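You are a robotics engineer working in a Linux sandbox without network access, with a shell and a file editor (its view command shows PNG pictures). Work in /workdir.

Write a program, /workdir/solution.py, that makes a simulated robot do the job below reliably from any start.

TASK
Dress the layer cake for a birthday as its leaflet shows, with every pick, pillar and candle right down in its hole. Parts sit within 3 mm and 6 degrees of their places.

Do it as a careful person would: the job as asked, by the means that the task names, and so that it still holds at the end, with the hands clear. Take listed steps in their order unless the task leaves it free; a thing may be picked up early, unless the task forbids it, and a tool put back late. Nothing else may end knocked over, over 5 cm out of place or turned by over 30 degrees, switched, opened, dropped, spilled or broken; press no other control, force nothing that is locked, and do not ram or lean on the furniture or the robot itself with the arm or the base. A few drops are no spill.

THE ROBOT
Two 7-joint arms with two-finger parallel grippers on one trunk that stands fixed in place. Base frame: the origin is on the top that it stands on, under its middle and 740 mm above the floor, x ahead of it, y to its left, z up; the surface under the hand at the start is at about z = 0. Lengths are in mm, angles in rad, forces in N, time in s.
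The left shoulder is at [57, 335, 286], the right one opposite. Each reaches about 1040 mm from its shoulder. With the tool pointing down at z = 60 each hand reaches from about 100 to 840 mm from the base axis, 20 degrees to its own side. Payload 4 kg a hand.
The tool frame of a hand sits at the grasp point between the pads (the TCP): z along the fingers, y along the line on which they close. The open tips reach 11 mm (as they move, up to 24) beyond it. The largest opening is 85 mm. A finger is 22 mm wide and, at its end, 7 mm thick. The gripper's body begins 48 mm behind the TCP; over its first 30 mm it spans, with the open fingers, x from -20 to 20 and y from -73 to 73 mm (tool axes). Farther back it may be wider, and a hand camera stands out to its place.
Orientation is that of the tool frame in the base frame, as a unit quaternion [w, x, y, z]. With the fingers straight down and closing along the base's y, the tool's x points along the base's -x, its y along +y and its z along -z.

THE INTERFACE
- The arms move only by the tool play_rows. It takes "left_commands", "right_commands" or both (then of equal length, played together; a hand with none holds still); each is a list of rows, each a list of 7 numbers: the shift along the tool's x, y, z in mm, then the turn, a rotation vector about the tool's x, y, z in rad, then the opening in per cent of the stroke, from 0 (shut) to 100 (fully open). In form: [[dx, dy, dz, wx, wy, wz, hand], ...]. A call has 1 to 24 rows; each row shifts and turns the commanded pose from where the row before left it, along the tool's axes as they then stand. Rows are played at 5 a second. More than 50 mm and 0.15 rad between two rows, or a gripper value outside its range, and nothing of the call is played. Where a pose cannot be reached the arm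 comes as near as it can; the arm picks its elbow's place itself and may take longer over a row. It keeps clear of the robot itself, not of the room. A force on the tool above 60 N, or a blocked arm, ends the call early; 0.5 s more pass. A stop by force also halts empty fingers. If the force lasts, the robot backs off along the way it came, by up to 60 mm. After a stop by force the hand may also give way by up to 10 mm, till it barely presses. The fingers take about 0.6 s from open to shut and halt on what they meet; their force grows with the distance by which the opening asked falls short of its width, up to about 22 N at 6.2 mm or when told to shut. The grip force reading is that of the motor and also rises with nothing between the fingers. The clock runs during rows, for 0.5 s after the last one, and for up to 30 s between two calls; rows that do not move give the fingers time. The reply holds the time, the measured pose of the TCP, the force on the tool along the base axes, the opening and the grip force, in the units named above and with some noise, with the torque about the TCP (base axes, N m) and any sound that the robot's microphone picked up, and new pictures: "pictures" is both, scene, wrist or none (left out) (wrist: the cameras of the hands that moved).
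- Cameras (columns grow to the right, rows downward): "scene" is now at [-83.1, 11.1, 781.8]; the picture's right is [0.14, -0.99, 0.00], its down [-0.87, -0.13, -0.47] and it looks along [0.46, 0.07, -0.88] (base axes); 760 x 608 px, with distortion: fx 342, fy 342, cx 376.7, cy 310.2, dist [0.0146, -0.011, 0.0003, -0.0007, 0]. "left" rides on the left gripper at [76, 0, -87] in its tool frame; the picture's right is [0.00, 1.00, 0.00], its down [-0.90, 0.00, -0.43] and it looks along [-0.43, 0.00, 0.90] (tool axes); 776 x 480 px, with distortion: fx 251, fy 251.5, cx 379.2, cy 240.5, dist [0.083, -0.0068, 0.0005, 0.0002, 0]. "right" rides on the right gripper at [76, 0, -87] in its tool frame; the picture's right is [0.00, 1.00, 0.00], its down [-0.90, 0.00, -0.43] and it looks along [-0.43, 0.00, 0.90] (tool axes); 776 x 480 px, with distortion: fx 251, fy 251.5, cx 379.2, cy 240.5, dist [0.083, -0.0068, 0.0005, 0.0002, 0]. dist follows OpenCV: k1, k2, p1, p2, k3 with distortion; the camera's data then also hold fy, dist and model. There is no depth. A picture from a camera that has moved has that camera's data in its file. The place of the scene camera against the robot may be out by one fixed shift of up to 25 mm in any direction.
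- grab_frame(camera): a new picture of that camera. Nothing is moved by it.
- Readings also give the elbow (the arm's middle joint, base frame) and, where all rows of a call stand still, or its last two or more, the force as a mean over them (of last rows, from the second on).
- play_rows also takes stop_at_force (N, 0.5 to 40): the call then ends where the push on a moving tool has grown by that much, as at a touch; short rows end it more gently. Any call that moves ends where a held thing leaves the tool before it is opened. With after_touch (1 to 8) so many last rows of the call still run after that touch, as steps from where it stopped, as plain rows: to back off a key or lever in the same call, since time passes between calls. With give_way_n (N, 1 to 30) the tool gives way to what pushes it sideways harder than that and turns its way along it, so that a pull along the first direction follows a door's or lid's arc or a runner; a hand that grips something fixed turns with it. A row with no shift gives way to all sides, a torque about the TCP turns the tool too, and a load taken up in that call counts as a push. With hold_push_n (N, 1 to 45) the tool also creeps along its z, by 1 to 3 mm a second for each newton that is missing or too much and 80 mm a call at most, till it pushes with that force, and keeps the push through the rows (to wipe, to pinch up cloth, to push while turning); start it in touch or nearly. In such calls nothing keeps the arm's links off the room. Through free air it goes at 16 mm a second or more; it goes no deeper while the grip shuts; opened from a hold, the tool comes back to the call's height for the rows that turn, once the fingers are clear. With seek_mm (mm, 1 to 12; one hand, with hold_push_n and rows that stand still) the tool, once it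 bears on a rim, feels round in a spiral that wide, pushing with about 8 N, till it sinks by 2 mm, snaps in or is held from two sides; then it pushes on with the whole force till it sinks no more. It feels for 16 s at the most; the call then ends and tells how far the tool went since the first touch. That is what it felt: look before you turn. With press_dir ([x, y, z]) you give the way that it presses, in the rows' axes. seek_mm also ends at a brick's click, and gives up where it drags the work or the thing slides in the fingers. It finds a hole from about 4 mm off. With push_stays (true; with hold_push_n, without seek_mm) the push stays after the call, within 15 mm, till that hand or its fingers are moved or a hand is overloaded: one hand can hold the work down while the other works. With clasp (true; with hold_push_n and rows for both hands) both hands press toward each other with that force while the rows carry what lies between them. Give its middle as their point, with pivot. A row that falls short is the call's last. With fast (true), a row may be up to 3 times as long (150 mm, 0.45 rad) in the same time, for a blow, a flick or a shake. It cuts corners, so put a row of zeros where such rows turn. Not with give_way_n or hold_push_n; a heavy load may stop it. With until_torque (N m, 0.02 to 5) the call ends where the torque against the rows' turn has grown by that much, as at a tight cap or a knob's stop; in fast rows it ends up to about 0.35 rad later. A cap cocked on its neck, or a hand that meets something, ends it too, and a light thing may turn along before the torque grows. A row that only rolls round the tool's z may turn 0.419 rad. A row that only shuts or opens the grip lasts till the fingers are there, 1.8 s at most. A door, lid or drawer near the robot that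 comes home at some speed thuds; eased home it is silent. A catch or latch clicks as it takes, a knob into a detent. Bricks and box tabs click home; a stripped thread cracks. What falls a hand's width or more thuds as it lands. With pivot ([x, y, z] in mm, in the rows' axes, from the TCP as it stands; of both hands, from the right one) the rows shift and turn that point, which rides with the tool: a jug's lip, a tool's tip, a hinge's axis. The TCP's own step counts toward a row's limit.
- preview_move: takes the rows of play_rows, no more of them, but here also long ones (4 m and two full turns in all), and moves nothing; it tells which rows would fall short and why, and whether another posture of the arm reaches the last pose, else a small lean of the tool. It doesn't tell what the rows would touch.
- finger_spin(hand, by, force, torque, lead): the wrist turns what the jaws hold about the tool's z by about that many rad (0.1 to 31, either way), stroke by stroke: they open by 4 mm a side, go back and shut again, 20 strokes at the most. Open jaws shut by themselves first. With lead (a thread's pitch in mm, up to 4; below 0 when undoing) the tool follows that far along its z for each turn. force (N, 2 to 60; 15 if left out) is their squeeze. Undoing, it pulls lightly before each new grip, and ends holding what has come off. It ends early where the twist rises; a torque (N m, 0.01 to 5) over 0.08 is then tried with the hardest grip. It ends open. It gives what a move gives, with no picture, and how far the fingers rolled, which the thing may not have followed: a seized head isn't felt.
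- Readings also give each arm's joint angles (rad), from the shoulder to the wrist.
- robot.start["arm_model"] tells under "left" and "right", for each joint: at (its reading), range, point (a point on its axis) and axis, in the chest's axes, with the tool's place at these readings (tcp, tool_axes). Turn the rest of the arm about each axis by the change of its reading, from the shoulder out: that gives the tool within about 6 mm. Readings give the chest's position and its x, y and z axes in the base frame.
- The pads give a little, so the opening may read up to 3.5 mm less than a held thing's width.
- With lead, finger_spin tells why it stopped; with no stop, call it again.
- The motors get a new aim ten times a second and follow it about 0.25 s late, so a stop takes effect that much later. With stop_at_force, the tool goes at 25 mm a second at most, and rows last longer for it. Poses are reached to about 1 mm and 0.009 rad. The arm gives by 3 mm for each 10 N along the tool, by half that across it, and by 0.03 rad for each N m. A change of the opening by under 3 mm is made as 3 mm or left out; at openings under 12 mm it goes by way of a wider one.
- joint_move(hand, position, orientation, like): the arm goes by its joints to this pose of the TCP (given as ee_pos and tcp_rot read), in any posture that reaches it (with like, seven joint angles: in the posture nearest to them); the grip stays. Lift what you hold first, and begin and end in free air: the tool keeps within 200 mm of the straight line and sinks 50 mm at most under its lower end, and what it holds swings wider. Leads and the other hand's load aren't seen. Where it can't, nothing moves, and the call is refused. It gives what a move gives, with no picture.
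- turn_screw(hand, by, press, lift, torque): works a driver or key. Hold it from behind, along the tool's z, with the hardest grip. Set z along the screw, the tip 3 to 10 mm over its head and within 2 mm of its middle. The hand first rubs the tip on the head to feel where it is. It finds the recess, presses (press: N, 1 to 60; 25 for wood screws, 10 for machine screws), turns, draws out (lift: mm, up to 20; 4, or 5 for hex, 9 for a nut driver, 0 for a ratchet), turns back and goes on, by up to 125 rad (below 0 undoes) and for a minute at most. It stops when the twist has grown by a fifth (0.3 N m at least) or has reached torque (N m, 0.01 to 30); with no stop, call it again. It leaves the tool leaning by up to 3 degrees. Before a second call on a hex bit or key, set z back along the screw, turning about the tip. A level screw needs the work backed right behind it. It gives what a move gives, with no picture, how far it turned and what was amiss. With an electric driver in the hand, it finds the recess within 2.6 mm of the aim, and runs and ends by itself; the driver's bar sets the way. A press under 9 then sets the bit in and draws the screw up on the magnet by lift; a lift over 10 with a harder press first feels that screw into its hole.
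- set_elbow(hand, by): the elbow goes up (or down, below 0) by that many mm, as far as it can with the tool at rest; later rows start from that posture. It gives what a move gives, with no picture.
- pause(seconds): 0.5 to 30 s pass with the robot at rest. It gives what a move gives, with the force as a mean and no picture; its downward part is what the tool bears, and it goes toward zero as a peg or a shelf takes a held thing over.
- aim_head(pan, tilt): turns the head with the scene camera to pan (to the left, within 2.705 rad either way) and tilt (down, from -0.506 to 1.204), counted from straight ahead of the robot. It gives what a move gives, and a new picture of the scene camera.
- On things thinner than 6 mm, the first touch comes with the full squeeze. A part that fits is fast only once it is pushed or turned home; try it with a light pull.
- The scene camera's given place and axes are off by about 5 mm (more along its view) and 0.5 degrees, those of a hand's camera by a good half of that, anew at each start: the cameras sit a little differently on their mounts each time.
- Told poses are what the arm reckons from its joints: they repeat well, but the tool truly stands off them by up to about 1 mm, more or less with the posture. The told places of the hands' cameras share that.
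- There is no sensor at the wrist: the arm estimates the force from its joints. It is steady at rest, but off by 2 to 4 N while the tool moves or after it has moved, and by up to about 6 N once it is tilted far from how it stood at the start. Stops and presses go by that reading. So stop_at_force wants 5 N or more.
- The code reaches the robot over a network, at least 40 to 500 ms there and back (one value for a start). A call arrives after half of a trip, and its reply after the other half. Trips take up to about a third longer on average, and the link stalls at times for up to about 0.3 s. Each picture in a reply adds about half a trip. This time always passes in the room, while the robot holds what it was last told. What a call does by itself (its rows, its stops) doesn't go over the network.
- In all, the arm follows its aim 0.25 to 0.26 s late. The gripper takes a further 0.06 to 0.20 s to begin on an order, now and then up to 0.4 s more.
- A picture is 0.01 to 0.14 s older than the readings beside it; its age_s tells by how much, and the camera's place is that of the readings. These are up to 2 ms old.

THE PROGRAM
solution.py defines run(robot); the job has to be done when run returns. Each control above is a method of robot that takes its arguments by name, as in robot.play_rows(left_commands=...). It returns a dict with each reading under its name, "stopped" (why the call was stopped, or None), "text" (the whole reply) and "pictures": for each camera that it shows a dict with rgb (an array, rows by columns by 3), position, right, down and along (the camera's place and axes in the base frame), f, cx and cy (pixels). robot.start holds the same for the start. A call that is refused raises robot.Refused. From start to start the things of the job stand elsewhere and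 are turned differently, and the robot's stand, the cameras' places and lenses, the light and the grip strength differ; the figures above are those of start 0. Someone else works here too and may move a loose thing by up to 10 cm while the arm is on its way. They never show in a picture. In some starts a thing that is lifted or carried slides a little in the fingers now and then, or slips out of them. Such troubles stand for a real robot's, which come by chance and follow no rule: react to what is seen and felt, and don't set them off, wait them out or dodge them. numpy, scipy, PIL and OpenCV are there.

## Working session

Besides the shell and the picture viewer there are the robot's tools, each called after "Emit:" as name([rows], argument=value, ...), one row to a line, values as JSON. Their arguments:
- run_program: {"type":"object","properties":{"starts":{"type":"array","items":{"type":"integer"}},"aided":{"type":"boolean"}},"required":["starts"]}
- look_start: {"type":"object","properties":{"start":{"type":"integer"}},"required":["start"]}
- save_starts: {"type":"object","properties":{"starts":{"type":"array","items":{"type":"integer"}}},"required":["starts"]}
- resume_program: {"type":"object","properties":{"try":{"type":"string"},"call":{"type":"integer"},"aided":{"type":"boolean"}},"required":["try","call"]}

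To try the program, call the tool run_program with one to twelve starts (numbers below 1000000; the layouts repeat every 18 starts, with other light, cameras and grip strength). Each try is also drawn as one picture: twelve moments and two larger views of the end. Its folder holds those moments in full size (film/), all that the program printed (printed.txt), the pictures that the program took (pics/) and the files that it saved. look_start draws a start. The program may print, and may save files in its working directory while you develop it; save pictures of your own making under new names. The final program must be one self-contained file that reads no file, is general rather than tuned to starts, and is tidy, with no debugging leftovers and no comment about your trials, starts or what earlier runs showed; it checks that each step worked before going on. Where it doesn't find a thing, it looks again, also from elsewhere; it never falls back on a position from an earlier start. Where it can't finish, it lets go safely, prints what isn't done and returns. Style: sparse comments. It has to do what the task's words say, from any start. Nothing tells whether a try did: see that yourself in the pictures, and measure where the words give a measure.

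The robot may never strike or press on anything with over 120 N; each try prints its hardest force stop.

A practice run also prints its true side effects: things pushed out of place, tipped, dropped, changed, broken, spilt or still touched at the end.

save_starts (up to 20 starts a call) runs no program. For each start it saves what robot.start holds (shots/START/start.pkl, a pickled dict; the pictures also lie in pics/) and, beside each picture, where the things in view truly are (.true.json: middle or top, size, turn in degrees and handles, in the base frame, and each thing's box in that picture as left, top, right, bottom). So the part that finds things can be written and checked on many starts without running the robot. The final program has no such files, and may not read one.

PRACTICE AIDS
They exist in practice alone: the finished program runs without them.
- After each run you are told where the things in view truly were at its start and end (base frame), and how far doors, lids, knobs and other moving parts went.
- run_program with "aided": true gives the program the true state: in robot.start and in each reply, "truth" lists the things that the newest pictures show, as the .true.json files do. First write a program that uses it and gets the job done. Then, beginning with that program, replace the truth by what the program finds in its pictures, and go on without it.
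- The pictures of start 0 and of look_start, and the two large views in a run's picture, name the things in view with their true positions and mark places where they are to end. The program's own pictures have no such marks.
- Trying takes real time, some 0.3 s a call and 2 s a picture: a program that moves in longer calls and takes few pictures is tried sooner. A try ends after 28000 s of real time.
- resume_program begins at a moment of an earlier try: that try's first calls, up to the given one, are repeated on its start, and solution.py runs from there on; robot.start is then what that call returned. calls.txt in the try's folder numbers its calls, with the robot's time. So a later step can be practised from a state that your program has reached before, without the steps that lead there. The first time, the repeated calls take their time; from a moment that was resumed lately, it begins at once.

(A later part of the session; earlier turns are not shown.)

```bash
cd /workdir && cat src/a_math.py src/b_kin.py src/c_things.py
```

```text
"""Dresses the layer cake: bees, pillars, plate, hexagon cakes, hive, holders, candles.

Lengths are in mm and angles in rad. A pose is a 4 x 4 matrix in the base frame.
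"""
import collections
import contextlib
import functools
import itertools

import cv2
import numpy as np
from scipy import ndimage
from scipy.optimize import least_squares
from scipy.spatial.transform import Rotation

X, Y, Z = np.eye(3)
inv = np.linalg.inv
rad = np.radians


class Trouble(Exception):
    """A step did not work; it may be tried again."""


class NoWay(Trouble):
    """A move was not begun, since no safe way was found."""


# ---------------------------------------------------------------- geometry

def norm(v):
    return np.sqrt(np.einsum("...i,...i", v, v))


def unit(v):
    return v / np.maximum(norm(v), 1e-9)[..., None]


def stack(*columns):
    return np.stack(np.broadcast_arrays(*columns), -1).astype(float)


def combos(*axes):
    return [a.ravel() for a in np.meshgrid(*axes, indexing="ij")]


def shift(v):
    v = np.asarray(v, float)
    pose = np.zeros(v.shape[:-1] + (4, 4)) + np.eye(4)
    pose[..., :3, 3] = v
    return pose


def turn(axis, angle):
    i, j = {"x": (1, 2), "y": (2, 0), "z": (0, 1)}[axis]
    pose = np.zeros(np.shape(angle) + (4, 4)) + np.eye(4)
    pose[..., i, i] = pose[..., j, j] = np.cos(angle)
    pose[..., j, i] = np.sin(angle)
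    pose[..., i, j] = -pose[..., j, i]
    return pose


def frame(origin, z, x):
    origin, z, x = np.broadcast_arrays(origin, unit(np.asarray(z, float)), x)
    x = unit(x - z * np.sum(x * z, -1, keepdims=True))
    pose = shift(origin)
    pose[..., :3, :3] = np.stack([x, np.cross(z, x), z], -1)
    return pose


def upright(x, y, z, yaw):
    return shift(stack(x, y, z)) @ turn("z", yaw)


def heading(angle):
    return stack(np.cos(angle), np.sin(angle), 0)


def yaw_of(pose):
    return np.arctan2(pose[..., 1, 0], pose[..., 0, 0])


def wrap(angle, period=2 * np.pi):
    return (angle + period / 2) % period - period / 2


def apply(pose, points):
    return points @ np.swapaxes(pose[..., :3, :3], -1, -2) + pose[..., None, :3, 3]


def twist(step):
    """The pose of a shift and a rotation vector."""
    pose = shift(step[..., :3])
    pose[..., :3, :3] = Rotation.from_rotvec(step[..., 3:]).as_matrix()
    return pose


def untwist(pose):
    return np.concatenate([pose[..., :3, 3], Rotation.from_matrix(pose[..., :3, :3]).as_rotvec()], -1)


def line(start, end, step=40.0):
    """Poses on the straight way from start to end, without start."""
    change = untwist(inv(start) @ end)
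    count = int(max(norm(change[:3]) / step, norm(change[3:]) / min(0.13, step / 150))) + 1
    return start @ twist(change * np.arange(1, count + 1)[:, None] / count)


def polyline(poses, step=40.0):
    return np.concatenate([line(a, b, step) for a, b in zip(poses, poses[1:])])


# ---------------------------------------------------------------- the arms' kinematics and bulk

UPPER_ARM, FOREARM, WRIST = 420.8, 314.4, 309.5
JOINT_LOW = np.array([-3.054, -2.199, -3.054, 0.2, -3.054, -2.042, -3.054])
JOINT_HIGH = np.array([2.2, 2.199, 3.054, 2.531, 3.054, 2.042, 3.054])
SWIVELS = np.linspace(-0.6, 1.6, 12)
STROKE = 85.0


def shoulder(side):
    return np.array([60, 330 * side, 285.7])


def links(q, side):
    """The frame of each joint, then that of the tool."""
    frames = [shift(shoulder(side)) @ turn("z", -side * q[..., 0])]
    for offset, axis, angle in (((0, 11.75 * side, 0), "y", q[..., 1]),
                                ((0, 0, 0), "z", side * q[..., 2]),
                                ((0, -12.75 * side, UPPER_ARM), "y", q[..., 3]),
                                ((0, 0, FOREARM), "z", side * q[..., 4]),
                                ((0, 0, 0), "y", q[..., 5]),
                                ((0, 0, WRIST), "z", side * q[..., 6] + np.pi)):
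        step = turn(axis, angle)
        step[..., :3, 3] = offset
        frames.append(frames[-1] @ step)
    return frames


def pull(q, side, goal):
    """The least change of the joints that takes the tool to a nearby goal, as in the arm's rows."""
    for _ in range(2):
        frames = np.stack(links(q, side), -3)
        tool = frames[..., -1, :, :]
        axes = frames[..., :3, 2] * (side * np.array([-1, 0, 1, 0, 1, 0, 1]))[:, None]
        axes[..., 1::2, :] = frames[..., 1::2, :3, 1]
        arms = (tool[..., None, :3, 3] - frames[..., :3, 3]) / 1000
        jacobian = np.concatenate([np.cross(axes, arms), axes], -1)
        spin = np.cross(tool[..., :3, :3], goal[..., :3, :3], axis=-2).sum(-1) / 2
        error = np.concatenate([(goal[..., :3, 3] - tool[..., :3, 3]) / 1000, spin], -1)
        square = np.swapaxes(jacobian, -1, -2) @ jacobian + 1e-6 * np.eye(6)
        q = q + (jacobian @ np.linalg.solve(square, error[..., None]))[..., 0]
    return q


def track(q, side, poses):
    return np.array(list(itertools.accumulate(poses, lambda at, goal: pull(at, side, goal), initial=q))[1:])


def postures(pose, side):
    """Rough joint angles for a pose of the tool, one set for each swivel of the elbow."""
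    pose = pose[..., None, :, :]
    reach = pose[..., :3, 3] - WRIST * pose[..., :3, 2] - shoulder(side)
    far, out = norm(reach), unit(reach)
    bend = np.arccos(np.clip((far ** 2 - UPPER_ARM ** 2 - FOREARM ** 2) / (2 * UPPER_ARM * FOREARM), -1, 1))
    rise = np.arctan2(FOREARM * np.sin(bend), UPPER_ARM + FOREARM * np.cos(bend))[..., None]
    up = unit(Z - out * out[..., 2:])
    up = up * np.cos(SWIVELS)[:, None] + side * np.cross(up, out) * np.sin(SWIVELS)[:, None]
    elbow = out * np.cos(rise) + up * np.sin(rise)
    pan, lean = np.arctan2(elbow[..., 1], elbow[..., 0]), np.arccos(np.clip(elbow[..., 2], -1, 1))
    upper = turn("z", pan) @ turn("y", lean)
    hinge = (np.cross(up, out)[..., None, :] @ upper[..., :3, :3])[..., 0, :]
    roll = np.arctan2(-hinge[..., 0], hinge[..., 1])
    rest = np.swapaxes(upper @ turn("z", roll) @ turn("y", bend), -1, -2) @ pose @ turn("z", np.pi)
    return stack(-side * pan, lean, side * roll, bend, side * np.arctan2(rest[..., 1, 2], rest[..., 0, 2]),
                 np.arccos(np.clip(rest[..., 2, 2], -1, 1)), side * np.arctan2(rest[..., 2, 1], -rest[..., 2, 0]))


def slack(q):
    return np.minimum(q - JOINT_LOW, JOINT_HIGH - q).min(-1)


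def strain(q, side):
    """How awkward a posture is: joints near their ends, the elbow far from up and outward."""
    frames = links(q, side)
    out = unit(frames[4][..., :3, 3] - shoulder(side))
    elbow, up = frames[3][..., :3, 3] - shoulder(side), unit(Z - out * out[..., 2:])
    swivel = np.arctan2(side * np.sum(elbow * np.cross(up, out), -1), np.sum(elbow * up, -1))
    ends = np.maximum(0.5 - np.minimum(q - JOINT_LOW, JOINT_HIGH - q), 0)
    return (swivel - 0.5) ** 2 + 16 * (ends ** 2).sum(-1) + 50 * (slack(q) < 0.2)


def finger_reach(width):
    return np.sqrt(57.5 ** 2 - (width / 2 - 5.7) ** 2) - 33


def balls_along(start, end, radius, count):
    return np.c_[np.linspace(start, end, count), np.full(count, radius)]


@functools.lru_cache(maxsize=None)
def hand_balls(width):
    """Rows of x, y, z, radius in the tool's frame; the two pads come first."""
    gap, tip = width / 2, finger_reach(width)
    pad = [balls_along((-8, gap + 3.7, tip - back), (8, gap + 3.7, tip - back), 3.7, 4) for back in (3.5, 9, 15, 22, 30)]
    pad += [balls_along((-10, gap + out, tip - 1), (10, gap + out, tip - 1), 1, 5) for out in (1, 6.5)]
    finger = []
    for x in (-1, 1):
        knuckle = np.array([7 * x, gap + 25.5, tip - 51])
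        finger += [balls_along((6.5 * x, gap + 7, tip - 11), (6 * x, gap + 8, tip - 35), 5.5, 5),
                   balls_along((7 * x, gap + 9, tip - 40), knuckle, 7, 4),
                   balls_along(knuckle, (7 * x, 56 + width / 14, -64 - width / 3.5), 7, 6),
                   balls_along((13 * x, gap + 7.5, tip - 44.5), (13 * x, 13.2, -77.5), 7.5, 6)]
    body = [balls_along((0, -28, z), (0, 28, z), 18, 5) for z in (-64, -86)]
    body += [balls_along((0, 0, -118), (0, 0, -135), 41, 2), balls_along((0, 0, -165), (0, 0, -WRIST), 50, 5),
             balls_along((-42, 0, -94), (-42, 0, -110), 22, 2), balls_along((45, 0, -104), (84, 0, -97), 22, 4),
             balls_along((58, -28, -161), (58, 28, -161), 27, 4)]
    return np.concatenate([np.vstack(part) * [1, y, 1, 1] for part in (pad, finger) for y in (-1, 1)] + body)


PAD_BALLS = 60


def place_balls(pose, balls):
    centres = apply(pose, balls[:, :3])
    return np.concatenate([centres, np.broadcast_to(balls[:, 3:], centres.shape[:-1] + (1,))], -1)


def limb_balls(q, side):
    """Balls for the forearm, then for the upper arm."""
    frames = links(q, side)
    return np.concatenate([place_balls(frames[3], balls_along((0, 0, FOREARM), (0, 0, 0), 56, 7)),
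                           place_balls(frames[2], balls_along((0, 0, UPPER_ARM), (0, 0, 0), 64, 8))], -2)


def ball_gap(balls, others):
    """The least distance of each set of balls from one other set."""
    gaps = np.full(balls.shape[:-1], 200.0)
    low, high = (others[:, :3] - others[:, 3:]).min(0), (others[:, :3] + others[:, 3:]).max(0)
    near = norm(balls[..., :3] - np.clip(balls[..., :3], low, high)) - balls[..., 3] < 60
    own = balls[near]
    square = (own[:, :3] ** 2).sum(1)[:, None] + (others[:, :3] ** 2).sum(1) - 2 * own[:, :3] @ others[:, :3].T
    gaps[near] = (np.sqrt(np.maximum(square, 0)) - others[:, 3]).min(1) - own[:, 3]
    return gaps.min(-1)


# ---------------------------------------------------------------- the things

class Solid:
    """A box, or a cylinder about its z, that the hands must keep clear of."""

    def __init__(self, pose, half, is_round=False):
        self.pose, self.half, self.is_round = pose, np.array(half, float), is_round
        rim = (lathe((-half[2], half[0]), (half[2], half[0])) if is_round
               else grid(*[np.linspace(-size, size, int(np.clip(size / 25, 2, 9))) for size in half]))
        self.skin = apply(pose, rim)

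    def distance(self, points, pose):
        pose = pose @ self.pose
        x, y, z = np.abs(pose[:3, :3].T @ (points - pose[:3, 3]).T)
        if self.is_round:
            x, y = np.sqrt(x * x + y * y), -1e3
        x, y, z = x - self.half[0], y - self.half[1], z - self.half[2]
        outside = np.sqrt(np.maximum(x, 0) ** 2 + np.maximum(y, 0) ** 2 + np.maximum(z, 0) ** 2)
        return outside + np.minimum(np.maximum(np.maximum(x, y), z), 0)


def block(low, high, pose=np.eye(4)):
    return Solid(pose @ shift(np.add(low, high) / 2), np.subtract(high, low) / 2)


def rod(low, high, radius, pose=np.eye(4)):
    return Solid(pose @ shift(Z * (low + high) / 2), (radius, radius, (high - low) / 2), True)


def ring(z, radius, sides=24, centre=(0, 0, 0), phase=0.0):
    return heading(phase + np.arange(sides) * 2 * np.pi / sides) * radius + Z * z + centre


def lathe(*profile, sides=24):
    return np.vstack([ring(z, radius, sides) for z, radius in profile])


def corners(low, high):
    return stack(*combos(*zip(low, high)))


def grid(xs, ys, zs):
    return stack(*combos(xs, ys, zs))


class Kind:
    """A sort of thing, in its own frame.

    hulls are the convex pieces of its outline and marks are flat, anticlockwise outlines on it, each
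    with its colour; dots are points with the colour that shows there and the weight of that."""

    def __init__(self, name, solids, hulls=(), marks=(), dots=(), symmetry=0):
        self.name, self.solids, self.hulls, self.marks, self.dots = name, solids, hulls, marks, dots
        self.symmetry = symmetry
        points = np.vstack([solid.skin for solid in solids])
        self.bounds = block(points.min(0), points.max(0))
        self.centre, self.radius = self.bounds.pose[:3, 3], norm(self.bounds.half)
        skin = np.vstack([points for points, _ in hulls]) if hulls else points
        skin = skin[np.unique(np.round(skin / 6), axis=0, return_index=True)[1]]
        self.balls = np.c_[skin, np.ones(len(skin))]


def rack(x, y, z):
    edge = np.vstack([grid((-1, 1), np.linspace(-1, 1, 7), 0), grid(np.linspace(-1, 1, 7), (-1, 1), 0)])
    return Kind("rack", [block((-x, -y, 0), (x, y, z))], [(corners((-x, -y, 0), (x, y, z)), "tan")],
                dots=[(edge * [x - 5, y - 5, 0] + Z * level, "tan", 0.5) for level in (5, z)]
                + [(edge * [x + 12, y + 12, 0] + Z * z, "tan", -0.5)], symmetry=2)


CAKE_TOP, PLATE_TOP, HEX_TOP = 78.0, 13.5, 36.0
BEE_HOLES = ring(CAKE_TOP, 92, 6, phase=np.pi / 6)
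PILLAR_HOLES = ring(CAKE_TOP, 46, 3)
CELLS = ring(PLATE_TOP, 42, 3)
CREAM = [(4.2, 7.5), (14, 18.7), (23.2, 27.8)]
BEE_BODY = shift(39 * Z) @ turn("y", np.pi / 2)
FACE = turn("y", rad(33.6))

CAKE = Kind("cake", [rod(0, CAKE_TOP, 110), rod(0, 4, 125)], [(lathe((4, 110), (CAKE_TOP, 110), sides=72), "tan")],
            [(ring(0, 6.4, centre=c), "white") for c in BEE_HOLES]
            + [(ring(0, 10.4, centre=c), "white") for c in PILLAR_HOLES],
            [(lathe((CAKE_TOP, 20), (CAKE_TOP, 70), (CAKE_TOP, 104), (15, 104)), "tan", 1),
             (ring(CAKE_TOP, 122), "tan", -0.4), (np.vstack([PILLAR_HOLES, BEE_HOLES]), "tan", -0.4)], symmetry=3)
CAKE_SHAPE = Kind("cake", CAKE.solids, CAKE.hulls)
BEE = Kind("bee", [rod(0, 26, 2), rod(26, 32, 4.5), rod(-14, 14, 8, BEE_BODY), block((-5, -8, 45), (5, 8, 50))],
           [(lathe((0, 0.8), (4.5, 2), (26, 2)), "white"), (lathe((26, 4.5), (31, 4.5)), "white"),
            (apply(BEE_BODY, lathe(*[(14 * np.cos(a), 8 * np.sin(a) ** 0.6) for a in rad(np.arange(10, 171, 20))])), "bee"),
            (lathe((46, 7.5), (50, 7.5), sides=12), None)],
           dots=[(apply(BEE_BODY, lathe((-9, 4), (0, 5), (9, 4), sides=4)), "bee", 1),
                 (grid(0, 0, np.arange(3, 30, 2.5)), "white", 1)], symmetry=2)
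STANDING_BEE_DOTS = [(grid((-8, 8), (-3, 3), 41), "golden", 1), (grid((-2, 2), (-4, 4), 48), "white", 1)]
HOLDER = Kind("holder", [rod(0, 18, 2), rod(18, 33, 8.3)],
              [(lathe((0, 0.8), (4, 2), (18, 2)), "white"), (lathe((18, 6.5), (21, 7.5), (30, 7.5)), "white"),
               (lathe((30, 7.5), (33, 9)), "white")], [(ring(33, 4.4), "dark")],
              [(lathe((20.5, 5), (26, 5), (31, 6), sides=6), "white", 1.2), (grid(0, 0, np.arange(3, 18, 2)), "white", 0.8),
               (grid(0, 0, (-10, -6, 42, 46)), "white", -0.8)])
PILLAR = Kind("pillar", [rod(0, 35, 6), rod(35, 41, 11), rod(41, 81, 8), rod(81, 86, 11)],
              [(lathe((0, 3), (7, 6), (35, 6)), "white"), (lathe((35, 11), (39.5, 11), (42, 8)), "white"),
               (lathe((42, 8), (79, 8)), "white"), (lathe((79, 8), (83, 11), (86, 11)), "white")],
              [(ring(86, 4.7), "dark")],
              [(lathe((4, 1), (14, 3), (25, 3), (37.5, 8), (50, 5.5), (62, 5.5), (74, 5.5), (84, 8), sides=6), "white", 2)])
CANDLE = Kind("candle", [rod(0, 59, 4)], [(lathe((0, 3), (2, 4), (51, 4), (55.3, 1.4)), "blue")],
              dots=[(lathe(*[(z, 2) for z in range(2, 51, 6)], sides=3), "blue", 2)])
HIVE = Kind("hive", [rod(0, 34, 16)],
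            [(lathe((0, 16), (10, 16), (17, 15.2), (24, 12.8), (29.3, 9.3), (32.7, 5), (34, 1)), "orange")],
            dots=[(lathe((3, 14), (17, 13.5), (29, 8), sides=8), "orange", 2)])
HEXAGON = Kind("hexagon cake", [block((-14.5, -25, 0), (14.5, 25, HEX_TOP), turn("z", a)) for a in rad([0, 60, 120])],
               [(lathe((0, 28.7), (34.8, 28.7), (HEX_TOP, 27.5), sides=6), "tan")],
               [(ring(HEX_TOP, 2.6), "dark")] + [(apply(side, grid(24.85, (-14, 14), layer)[[0, 2, 3, 1]]), "white")
                                                 for side in turn("z", rad(np.arange(30, 360, 60))) for layer in CREAM],
               [(lathe((4, 25), (HEX_TOP, 25), sides=6), "tan", 1), (ring(HEX_TOP, 32, 6, phase=np.pi / 6), "tan", -0.5)],
               symmetry=6)
SQUEEZED_HEXAGON = Kind(HEXAGON.name, HEXAGON.solids, *[[(points * [1, 0.9, 1], *rest) for points, *rest in part]
                                                        for part in (HEXAGON.hulls, HEXAGON.marks, HEXAGON.dots)])
PLATE = Kind("plate", [rod(0, 18, 77), rod(18, 73, 6)],
             [(lathe((9.5, 77), (PLATE_TOP, 77), sides=60), "orange"), (lathe((PLATE_TOP, 6), (73, 6)), None)],
             [(ring(2.2, 31.2, 6, c), "line") for c in CELLS],
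             [(lathe((PLATE_TOP, 72), (PLATE_TOP, 40)), "orange", 1), (ring(PLATE_TOP, 86), "orange", -0.5),
              (np.vstack([ring(2.2, 27, 6, c, np.pi / 6) for c in CELLS]), "line", 1)], symmetry=3)
BIG_RACK, SMALL_RACK = rack(70, 75, 42), rack(40, 70, 28)
WALL = [block((190, -3000, 0), (1000, 3000, 2000)), block((160, -3000, 110), (1000, 3000, 2000))]
WORK_PLACE = Kind("work place", [block((12, 12, -10), (810, 1140, 10))])
NEXT_PLACE = Kind("next work place", [block((-400, 1230, 0), (900, 3000, 280))])
LEAFLET = Kind("leaflet", [block((0, -220, 0), (200, 220, 308), FACE), *WALL],
               [(apply(FACE, corners((0, -210, 0), (0, 210, 297))), "paper")],
               dots=[(apply(FACE, grid(0, (-195, -160, -30, 0, 30, 160, 195), (14, 50, 90))), "paper", 1),
                     (grid(-16, np.linspace(-200, 200, 9), 0), "table", 0.6),
                     (apply(FACE, grid(0, (-228, 228), (14, 50, 90))), "table", 0.6)], symmetry=1)
TRUNK = Kind("trunk", [rod(0, 45, 50), block((-92, -30, 40), (77, 30, 122)),
                       block((-32, -18, 0), (32, 18, 550), shift((-17, 0, 115)) @ turn("y", rad(-15)))]
             + [rod(*size, shift((60, 330 * side, 0))) for side in (-1, 1) for size in ((0, 240, 54), (240, 335, 72))])
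HEAD = Kind("head", [block((-240, -110, 630), (-20, 110, 870))])


class Thing:
    """level is the height of what a loose thing rests on, and merit tells how sure its pose is."""

    def __init__(self, kind, pose):
        self.kind, self.pose = kind, pose
        self.placed, self.failures = False, 0
        self.level, self.merit = None, 0
        self.views, self.riders = [], []

    @property
    def centre(self):
        return self.pose[:3, :3] @ self.kind.centre + self.pose[:3, 3]

    @property
    def spot(self):
        """The middle of the patch by which it is spotted."""
        return apply(self.pose, SPOTTING[self.kind][2] * Z[None])[0]

    def move_to(self, pose):
        """Takes the things that are mounted on it along."""
        for rider in self.riders:
            rider.move_to(pose @ inv(self.pose) @ rider.pose)
        self.pose = pose


def distance(points, things, radii=0.0, far=60.0):
    """How far balls are from the nearest of the things, up to far."""
    flat = points.reshape(-1, 3)
    radii = np.broadcast_to(radii, points.shape[:-1]).ravel()
    gaps, squares = np.full(len(flat), far), np.einsum("ij,ij->i", flat, flat)
    for thing in things:
        centre = thing.centre
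        near = np.flatnonzero(squares - flat @ (2 * centre) + centre @ centre < (thing.kind.radius + far + radii) ** 2)
        if len(near):
            gap = np.min([solid.distance(flat[near], thing.pose) for solid in thing.kind.solids], 0)
            gaps[near] = np.minimum(gaps[near], gap - radii[near])
    return gaps.reshape(points.shape[:-1])


def room(balls, things, far=60.0):
    return distance(balls[..., :3], things, balls[..., 3], far).min(-1)


def height(balls):
    return (balls[..., 2] - balls[..., 3]).min(-1)
```

Emit:
run_program(starts=[114,115,116,118,130,131], aided=true)

```text
start 114: the program ran to its end; ended at 2033 s after 1392 calls; force stops 0; side effects: none; picture: runs/027_start114/film.png
truly, at the start (base frame, mm): layer cake middle [335.0, -40.0, 39.0], turned -90.0 degrees; cake pillar middle [357.0, 270.0, 50.0], turned -90.0 degrees; cake pillar middle [357.0, 215.0, 50.0], turned -90.0 degrees; cake pillar middle [357.0, 111.0, 11.0], turned 63.0 degrees; honeycomb plate middle [578.0, 250.0, 37.0], turned -174.0 degrees; hexagon cake middle [246.0, -241.0, 18.0], turned -72.0 degrees; candle holder middle [483.0, -190.0, 8.0], turned -43.0 degrees; birthday candle middle [429.0, -216.0, 36.0], turned -100.0 degrees; hexagon cake middle [261.0, -332.0, 18.0], turned -8.0 degrees; birthday candle middle [421.0, -265.0, 36.0], turned -100.0 degrees; hexagon cake middle [268.0, -444.0, 18.0], turned 34.0 degrees; candle holder middle [166.0, -315.0, 8.0], turned -4.0 degrees; birthday candle middle [412.0, -314.0, 36.0], turned -100.0 degrees; sugar bee middle [205.0, 289.0, 8.0], turned 75.0 degrees; sugar bee middle [317.0, 428.0, 8.0], turned -146.0 degrees; sugar bee middle [436.0, 290.0, 8.0], turned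 15.0 degrees
truly, at the end (base frame, mm): layer cake middle [335.0, -40.0, 39.0], turned -90.0 degrees; cake pillar middle [380.0, -41.0, 87.0], turned 82.0 degrees; honeycomb plate middle [334.0, -41.0, 157.0], turned 150.0 degrees; hexagon cake middle [355.0, -77.0, 152.0], turned 30.0 degrees; candle holder middle [355.0, -77.0, 169.0], turned -25.0 degrees; birthday candle middle [355.0, -5.0, 203.0], turned -20.0 degrees; hexagon cake middle [294.0, -41.0, 152.0], turned -31.0 degrees; candle holder middle [355.0, -5.0, 169.0], turned 117.0 degrees; birthday candle middle [355.0, -77.0, 203.0], turned -103.0 degrees; hexagon cake middle [356.0, -6.0, 152.0], turned -30.0 degrees; candle holder middle [294.0, -41.0, 169.0], turned -132.0 degrees; birthday candle middle [294.0, -41.0, 203.0], turned -19.0 degrees; sugar bee middle [256.0, -86.0, 75.0], turned 120.0 degrees; sugar bee middle [414.0, 6.0, 75.0], turned -61.0 degrees; sugar bee middle [335.0, 51.0, 75.0], turned -180.0 degrees; sugar bee middle [256.0, 6.0, 75.0], turned 61.0 degrees

start 115: the program ran to its end; ended at 3093 s after 1688 calls; force stops 0; side effects: none; picture: runs/027_start115/film.png
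truly, at the start (base frame, mm): layer cake middle [335.0, 60.0, 39.0], turned -90.0 degrees; cake pillar middle [357.0, 370.0, 50.0], turned -90.0 degrees; cake pillar middle [357.0, 315.0, 50.0], turned -90.0 degrees; cake pillar middle [357.0, 260.0, 50.0], turned -90.0 degrees; honeycomb plate middle [549.0, 326.0, 37.0], turned 37.0 degrees; hexagon cake middle [206.0, -117.0, 18.0], turned -81.0 degrees; candle holder middle [334.0, -90.0, 7.0], turned 168.0 degrees; birthday candle middle [376.0, -135.0, 36.0], turned -95.0 degrees; hexagon cake middle [155.0, -244.0, 18.0], turned -80.0 degrees; candle holder middle [267.0, -364.0, 8.0], turned 11.0 degrees; birthday candle middle [372.0, -185.0, 36.0], turned -95.0 degrees; hexagon cake middle [115.0, -164.0, 18.0], turned -100.0 degrees; candle holder middle [163.0, 37.0, 8.0], turned 166.0 degrees; birthday candle middle [368.0, -234.0, 36.0], turned -95.0 degrees; sugar bee middle [186.0, 429.0, 8.0], turned -139.0 degrees; sugar bee middle [329.0, 442.0, 8.0], turned 11.0 degrees
truly, at the end (base frame, mm): layer cake middle [335.0, 60.0, 39.0], turned -90.0 degrees; honeycomb plate middle [335.0, 59.0, 157.0], turned 30.0 degrees; hexagon cake middle [356.0, 95.0, 152.0], turned 30.0 degrees; candle holder middle [355.0, 23.0, 169.0], turned -82.0 degrees; birthday candle middle [355.0, 95.0, 203.0], turned -102.0 degrees; hexagon cake middle [294.0, 59.0, 152.0], turned 89.0 degrees; candle holder middle [355.0, 94.0, 169.0], turned 159.0 degrees; birthday candle middle [355.0, 23.0, 203.0], turned -9.0 degrees; hexagon cake middle [355.0, 23.0, 152.0], turned 30.0 degrees; candle holder middle [293.0, 59.0, 169.0], turned 15.0 degrees; birthday candle middle [294.0, 59.0, 203.0], turned -116.0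 degrees; sugar bee middle [415.0, 105.0, 75.0], turned -60.0 degrees; sugar bee middle [255.0, 106.0, 75.0], turned 60.0 degrees; sugar bee middle [335.0, 151.0, 75.0], turned 180.0 degrees; sugar bee middle [255.0, 14.0, 75.0], turned 119.0 degrees; sugar bee middle [415.0, 14.0, 75.0], turned -120.0 degrees

start 116: the program ran to its end; ended at 2676 s after 1548 calls; force stops 0; side effects: none; picture: runs/027_start116/film.png
truly, at the start (base frame, mm): layer cake middle [337.0, 72.0, 39.0], turned -90.0 degrees; cake pillar middle [289.0, 503.0, 11.0], turned -119.0 degrees; cake pillar middle [343.0, 295.0, 50.0], turned -87.0 degrees; cake pillar middle [346.0, 240.0, 50.0], turned -87.0 degrees; honeycomb plate middle [565.0, 383.0, 37.0], turned 169.0 degrees; hexagon cake middle [237.0, -120.0, 18.0], turned -73.0 degrees; candle holder middle [407.0, -127.0, 8.0], turned -18.0 degrees; birthday candle middle [374.0, -130.0, 36.0], turned -90.0 degrees; hexagon cake middle [149.0, -173.0, 18.0], turned -58.0 degrees; candle holder middle [302.0, -113.0, 7.0], turned -21.0 degrees; birthday candle middle [374.0, -180.0, 36.0], turned -90.0 degrees; hexagon cake middle [199.0, -256.0, 18.0], turned 99.0 degrees; candle holder middle [456.0, -182.0, 8.0], turned 119.0 degrees; birthday candle middle [374.0, -230.0, 36.0], turned -90.0 degrees; sugar bee middle [68.0, 238.0, 8.0], turned -113.0 degrees; sugar bee middle [525.0, 187.0, 23.0], turned -92.0 degrees
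truly, at the end (base frame, mm): layer cake middle [337.0, 72.0, 39.0], turned -90.0 degrees; cake pillar middle [383.0, 71.0, 87.0], turned 108.0 degrees; cake pillar middle [314.0, 31.0, 87.0], turned -84.0 degrees; honeycomb plate middle [337.0, 72.0, 157.0], turned 150.0 degrees; hexagon cake middle [359.0, 36.0, 152.0], turned 30.0 degrees; candle holder middle [295.0, 72.0, 169.0], turned 171.0 degrees; birthday candle middle [358.0, 37.0, 203.0], turned -114.0 degrees; hexagon cake middle [358.0, 108.0, 152.0], turned -150.0 degrees; candle holder middle [358.0, 37.0, 169.0], turned 129.0 degrees; birthday candle middle [295.0, 72.0, 203.0], turned -86.0 degrees; hexagon cake middle [296.0, 72.0, 152.0], turned -90.0 degrees; candle holder middle [359.0, 108.0, 169.0], turned 133.0 degrees; birthday candle middle [359.0, 108.0, 203.0], turned -13.0 degrees; sugar bee middle [337.0, 163.0, 75.0], turned 0.0 degrees; sugar bee middle [258.0, 26.0, 75.0], turned 120.0 degrees; sugar bee middle [257.0, 118.0, 75.0], turned 60.0 degrees

start 118: the program ran to its end; ended at 2100 s after 1328 calls; force stops 0; side effects: none; picture: runs/027_start118/film.png
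truly, at the start (base frame, mm): layer cake middle [287.0, 15.0, 39.0], turned -91.0 degrees; cake pillar middle [372.0, 436.0, 11.0], turned 35.0 degrees; cake pillar middle [329.0, 248.0, 50.0], turned -91.0 degrees; cake pillar middle [328.0, 193.0, 50.0], turned -91.0 degrees; honeycomb plate middle [551.0, 305.0, 37.0], turned 97.0 degrees; hexagon cake middle [75.0, -138.0, 18.0], turned -172.0 degrees; candle holder middle [447.0, -108.0, 8.0], turned -145.0 degrees; birthday candle middle [380.0, -182.0, 36.0], turned -106.0 degrees; hexagon cake middle [205.0, -233.0, 18.0], turned -65.0 degrees; candle holder middle [444.0, -239.0, 8.0], turned 83.0 degrees; birthday candle middle [366.0, -231.0, 36.0], turned -106.0 degrees; hexagon cake middle [195.0, -358.0, 18.0], turned 123.0 degrees; candle holder middle [120.0, -224.0, 8.0], turned 136.0 degrees; birthday candle middle [353.0, -279.0, 36.0], turned -106.0 degrees; sugar bee middle [260.0, 352.0, 8.0], turned 85.0 degrees; sugar bee middle [191.0, 275.0, 23.0], turned 71.0 degrees
truly, at the end (base frame, mm): layer cake middle [287.0, 15.0, 39.0], turned -91.0 degrees; honeycomb plate middle [288.0, 14.0, 157.0], turned 30.0 degrees; hexagon cake middle [309.0, 49.0, 152.0], turned 29.0 degrees; candle holder middle [310.0, -22.0, 169.0], turned 108.0 degrees; birthday candle middle [311.0, -22.0, 203.0], turned -18.0 degrees; hexagon cake middle [247.0, 15.0, 152.0], turned 149.0 degrees; candle holder middle [246.0, 15.0, 169.0], turned -4.0 degrees; birthday candle middle [247.0, 15.0, 203.0], turned -146.0 degrees; hexagon cake middle [310.0, -22.0, 152.0], turned 150.0 degrees; candle holder middle [309.0, 50.0, 169.0], turned 127.0 degrees; birthday candle middle [310.0, 50.0, 203.0], turned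 -155.0 degrees; sugar bee middle [208.0, 61.0, 75.0], turned -121.0 degrees; sugar bee middle [366.0, -32.0, 75.0], turned 59.0 degrees; sugar bee middle [289.0, 107.0, 75.0], turned -1.0 degrees; sugar bee middle [368.0, 59.0, 75.0], turned -61.0 degrees; sugar bee middle [286.0, -77.0, 75.0], turned -1.0 degrees

start 130: the program ran to its end; ended at 1964 s after 1333 calls; force stops 0; side effects: none; picture: runs/027_start130/film.png
truly, at the start (base frame, mm): layer cake middle [345.0, 77.0, 39.0], turned 180.0 degrees; cake pillar middle [468.0, 437.0, 11.0], turned 92.0 degrees; cake pillar middle [357.0, 315.0, 50.0], turned -90.0 degrees; cake pillar middle [357.0, 260.0, 50.0], turned -90.0 degrees; honeycomb plate middle [460.0, 315.0, 37.0], turned -90.0 degrees; hexagon cake middle [243.0, -112.0, 18.0], turned 88.0 degrees; candle holder middle [503.0, -145.0, 8.0], turned -138.0 degrees; birthday candle middle [436.0, -134.0, 36.0], turned -103.0 degrees; hexagon cake middle [165.0, -118.0, 18.0], turned -101.0 degrees; candle holder middle [511.0, -199.0, 8.0], turned -157.0 degrees; birthday candle middle [425.0, -182.0, 36.0], turned -103.0 degrees; hexagon cake middle [287.0, -327.0, 18.0], turned -99.0 degrees; candle holder middle [383.0, -302.0, 8.0], turned 2.0 degrees; birthday candle middle [414.0, -231.0, 36.0], turned -103.0 degrees; sugar bee middle [262.0, 419.0, 8.0], turned -117.0 degrees; sugar bee middle [73.0, 210.0, 8.0], turned -96.0 degrees
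truly, at the end (base frame, mm): layer cake middle [345.0, 77.0, 39.0], turned 180.0 degrees; honeycomb plate middle [345.0, 76.0, 157.0], turned 180.0 degrees; hexagon cake middle [310.0, 55.0, 152.0], turned -61.0 degrees; candle holder middle [311.0, 55.0, 169.0], turned 111.0 degrees; birthday candle middle [381.0, 55.0, 203.0], turned -86.0 degrees; hexagon cake middle [380.0, 55.0, 152.0], turned 59.0 degrees; candle holder middle [381.0, 55.0, 169.0], turned 123.0 degrees; birthday candle middle [311.0, 55.0, 203.0], turned -127.0 degrees; hexagon cake middle [346.0, 116.0, 152.0], turned 119.0 degrees; candle holder middle [347.0, 116.0, 169.0], turned -21.0 degrees; birthday candle middle [347.0, 116.0, 203.0], turned -116.0 degrees; sugar bee middle [390.0, -3.0, 75.0], turned -150.0 degrees; sugar bee middle [392.0, 156.0, 75.0], turned 150.0 degrees; sugar bee middle [436.0, 76.0, 75.0], turned -91.0 degrees; sugar bee middle [300.0, 157.0, 75.0], turned 29.0 degrees; sugar bee middle [252.0, 77.0, 75.0], turned 90.0 degrees

start 131: the program ran to its end; ended at 2573 s after 1605 calls; force stops 0; side effects: none; picture: runs/027_start131/film.png
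truly, at the start (base frame, mm): layer cake middle [285.0, 10.0, 39.0], turned -90.0 degrees; cake pillar middle [319.0, 400.0, 11.0], turned 81.0 degrees; cake pillar middle [307.0, 265.0, 50.0], turned -90.0 degrees; cake pillar middle [336.0, 210.0, 11.0], turned -21.0 degrees; honeycomb plate middle [482.0, 371.0, 37.0], turned 58.0 degrees; hexagon cake middle [126.0, -158.0, 18.0], turned -93.0 degrees; candle holder middle [331.0, -178.0, 8.0], turned 81.0 degrees; birthday candle middle [334.0, -209.0, 36.0], turned -105.0 degrees; hexagon cake middle [24.0, -176.0, 18.0], turned 62.0 degrees; candle holder middle [311.0, -113.0, 9.0], turned 164.0 degrees; birthday candle middle [322.0, -258.0, 36.0], turned -105.0 degrees; hexagon cake middle [160.0, -330.0, 18.0], turned 0.0 degrees; candle holder middle [233.0, -316.0, 8.0], turned -178.0 degrees; birthday candle middle [309.0, -306.0, 36.0], turned -105.0 degrees; sugar bee middle [242.0, 466.0, 6.0], turned 72.0 degrees; sugar bee middle [122.0, 309.0, 19.0], turned 171.0 degrees
truly, at the end (base frame, mm): layer cake middle [285.0, 10.0, 39.0], turned -90.0 degrees; cake pillar middle [331.0, 10.0, 87.0], turned 14.0 degrees; cake pillar middle [262.0, -29.0, 87.0], turned -142.0 degrees; honeycomb plate middle [286.0, 11.0, 157.0], turned 30.0 degrees; hexagon cake middle [245.0, 12.0, 152.0], turned 29.0 degrees; candle holder middle [306.0, -24.0, 169.0], turned -56.0 degrees; birthday candle middle [306.0, -24.0, 203.0], turned 175.0 degrees; hexagon cake middle [306.0, 47.0, 152.0], turned -30.0 degrees; candle holder middle [244.0, 12.0, 169.0], turned 127.0 degrees; birthday candle middle [244.0, 11.0, 203.0], turned -55.0 degrees; hexagon cake middle [307.0, -24.0, 152.0], turned -90.0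 degrees; candle holder middle [306.0, 46.0, 169.0], turned -135.0 degrees; birthday candle middle [306.0, 46.0, 203.0], turned -24.0 degrees; sugar bee middle [365.0, 56.0, 75.0], turned 119.0 degrees; sugar bee middle [285.0, -81.0, 75.0], turned -179.0 degrees; sugar bee middle [364.0, -36.0, 75.0], turned -120.0 degrees
```

```bash
cd /workdir; for s in 114 115 116 118 130 131; do echo "=== $s"; cat runs/027_start$s/printed.txt | tail -3 | cut -c1-200; grep -E '!!|GAVE|GONE|SOUND|lost|push|REFUSED|SURVEYED' runs/027_start$s/log.txt | cut -c1-150; done
```

```text
=== 114
 136  53  27 SURVEYED missing [] cpu 26
 346 196  58   push bee left [-0.6  0.  -0.8] [50.  86.6  0. ]
 365 204  59 !!  the bee can't be gripped where it is
 410 229  65 REFUSED joint_move it found no way there; nothing moved
 851 549 129 !!  the pillar has to be gripped anew
1324 899 196   lost holder [ 161.8 -421.1    7.6]
1521 1023 234   lost holder [ 484.5 -190.3    7.6]
=== 115
 222  85  43 SURVEYED missing ['bee'] cpu 40
1164 536 202 !!  the left arm did not get there: stopped in row 4 (left hand): the held thing left the tool; the commanded pose is now the measured on
1164 536 202   GONE at [289.7 481.3 123.3] yaw -43 tilt 90
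1284 609 218   push bee right [ 0.1 -0.  -1. ] [39.8 23.   0. ]
1300 615 219 !!  the bee can't be gripped where it is
1334 627 223   push bee right [ 0.  -0.1 -1. ] [-50.2 -13.5   0. ]
1354 638 224 !!  the right arm did not get there: stopped in row 11 (right hand): the force on the tool changed by as much as was asked; the commanded
1364 644 227   lost holder [162.7  37.2   7.6]
1401 661 232   lost bee [252.2 202.2   5.8]
1401 661 232 !!  the fingers missed the bee
1557 748 252   push bee right [ 0.7 -0.  -0.7] [46.  79.7  0. ]
1576 754 253 !!  the bee can't be gripped where it is
2410 1286 353 !!  the left arm did not get there: stopped in row 5 (left hand): the held thing left the tool; the commanded pose is now the measured o
2412 1287 353   GONE at [ 265.5 -363.2  130.4] yaw -86 tilt 90
2729 1458 398 !!  the holder has to be gripped anew
=== 116
 173  65  33   lost holder [ 452.9 -183.7    7.6]
 214  82  43 SURVEYED missing ['bee'] cpu 39
 426 203  74 !!  the bee has to be gripped anew
 794 427 119   push bee left [ 0.1 -0.3 -0.9] [-63.  109.1   0. ]
 813 434 120 !!  the bee can't be gripped where it is
 832 443 124   push bee right [ 0.3 -0.1 -0.9] [-63.  109.1   0. ]
 851 450 125 !!  the bee can't be gripped where it is
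 998 531 144   push bee left [-0.3 -0.5 -0.8] [91.9 91.9  0. ]
1018 538 145 !!  the bee can't be gripped where it is
1035 548 149   push bee left [-0.3 -0.5 -0.8] [88.3 51.   0. ]
1053 555 150 !!  the bee can't be gripped where it is
1075 565 155   push bee left [-0.1 -0.6 -0.8] [74.4 19.9  0. ]
1092 572 156 !!  the bee can't be gripped where it is
2144 1240 284   push holder left [ 0.9 -0.  -0.5] [-93.3 -93.3   0. ]
2164 1247 285 !!  the holder can't be gripped where it is
2273 1295 300 !!  the holder has slid in the fingers
2284 1302 301 !!  the holder can't be brought to its place
2284 1303 302 !!  the holder can't be brought to its place
2301 1310 303 !!  the holder has to be gripped anew
=== 118
 103  44  25 SURVEYED missing [] cpu 25
1019 621 138 !!  there is no place to look from
1114 691 150 !!  the left arm did not get there: stopped in row 6 (left hand): the held thing left the tool; the commanded pose is now the measured on
1115 692 150   GONE at [549.8 305.6 141.5] yaw 7 tilt 0
1568 974 209 !!  the other hand can't get at the holder
1572 976 210 !!  the other hand can't get at the holder
1588 983 211 !!  the holder has to be gripped anew
=== 130
 128  53  29 SURVEYED missing [] cpu 27
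 163  66  33   lost bee [ 72.3 209.7   8. ]
 163  66  33 !!  the bee is not where it was
 198  87  39   lost bee [142.6 216.    8. ]
 198  87  39 !!  the fingers missed the bee
 413 232  70   push bee right [-0.3  0.5 -0.8] [46.  79.7  0. ]
 429 239  71 !!  the bee can't be gripped where it is
 460 250  75   push bee right [-0.1  0.6 -0.8] [ 48.3 -12.9   0. ]
 475 257  76 !!  the bee can't be gripped where it is
1859 1245 269 REFUSED joint_move it found no way there; nothing moved
=== 131
 157  63  33 SURVEYED missing [] cpu 34
 165  67  34   push bee left [-0.7  0.3 -0.7] [-11.9  44.4   0. ]
 179  73  35 !!  the bee can't be gripped where it is
 199  82  39   push bee right [-0.1  0.3 -0.9] [  65.  -112.6    0. ]
 219  91  40 !!  the bee can't be gripped where it is
 514 311  87   lost holder [ 311.2 -112.5    7.6]
 640 396 105   push pillar left [-0.5 -0.2 -0.8] [ 0. 52.  0.]
 656 403 106 !!  the bee can't be gripped where it is
 688 423 112   lost bee [360.5 203.2   8. ]
 688 423 112 !!  the fingers missed the bee
 710 433 116   push pillar left [-0.6  0.  -0.8] [  0. -52.   0.]
 725 440 117 !!  the bee can't be gripped where it is
 743 447 120   push bee right [-0.5  0.2 -0.8] [ -34.2 -127.5    0. ]
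 762 454 121 !!  the bee can't be gripped where it is
 930 540 138   push bee left [-0.3 -0.2 -0.9] [ 11.9 -44.4   0. ]
 945 547 139 !!  the bee can't be gripped where it is
1017 565 147   push bee left [-0.4 -0.7 -0.5] [  0. -67.   0.]
1034 572 148 !!  the bee can't be gripped where it is
1448 868 202 !!  the cake is not where it was
1455 872 204 !!  the cake is not where it was
1472 880 205 !!  the plate has to be gripped anew
1805 1098 250   lost hive [451.1 -12.3  17. ]
1805 1098 250 !!  the hive is not where it was
1997 1220 278   push holder left [ 0.3 -0.  -0.9] [ 98.5 -26.4   0. ]
2014 1227 279 !!  the holder can't be gripped where it is
2048 1245 285 !!  the left arm did not get there: stopped in row 4 (left hand): the force on the tool changed by as much as was asked; the commanded p
2090 1268 288 !!  the holder has to be gripped anew
2216 1353 306 !!  the left arm did not get there: stopped in row 4 (left hand): the force on the tool changed by as much as was asked; the commanded p
2236 1364 310 !!  the left arm did not get there: stopped in row 4 (left hand): the force on the tool changed by as much as was asked; the commanded p
2246 1368 311   push holder left [-0.2 -0.3 -0.9] [ 66.7 -38.5   0. ]
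2263 1375 312 !!  the holder can't be gripped where it is
```

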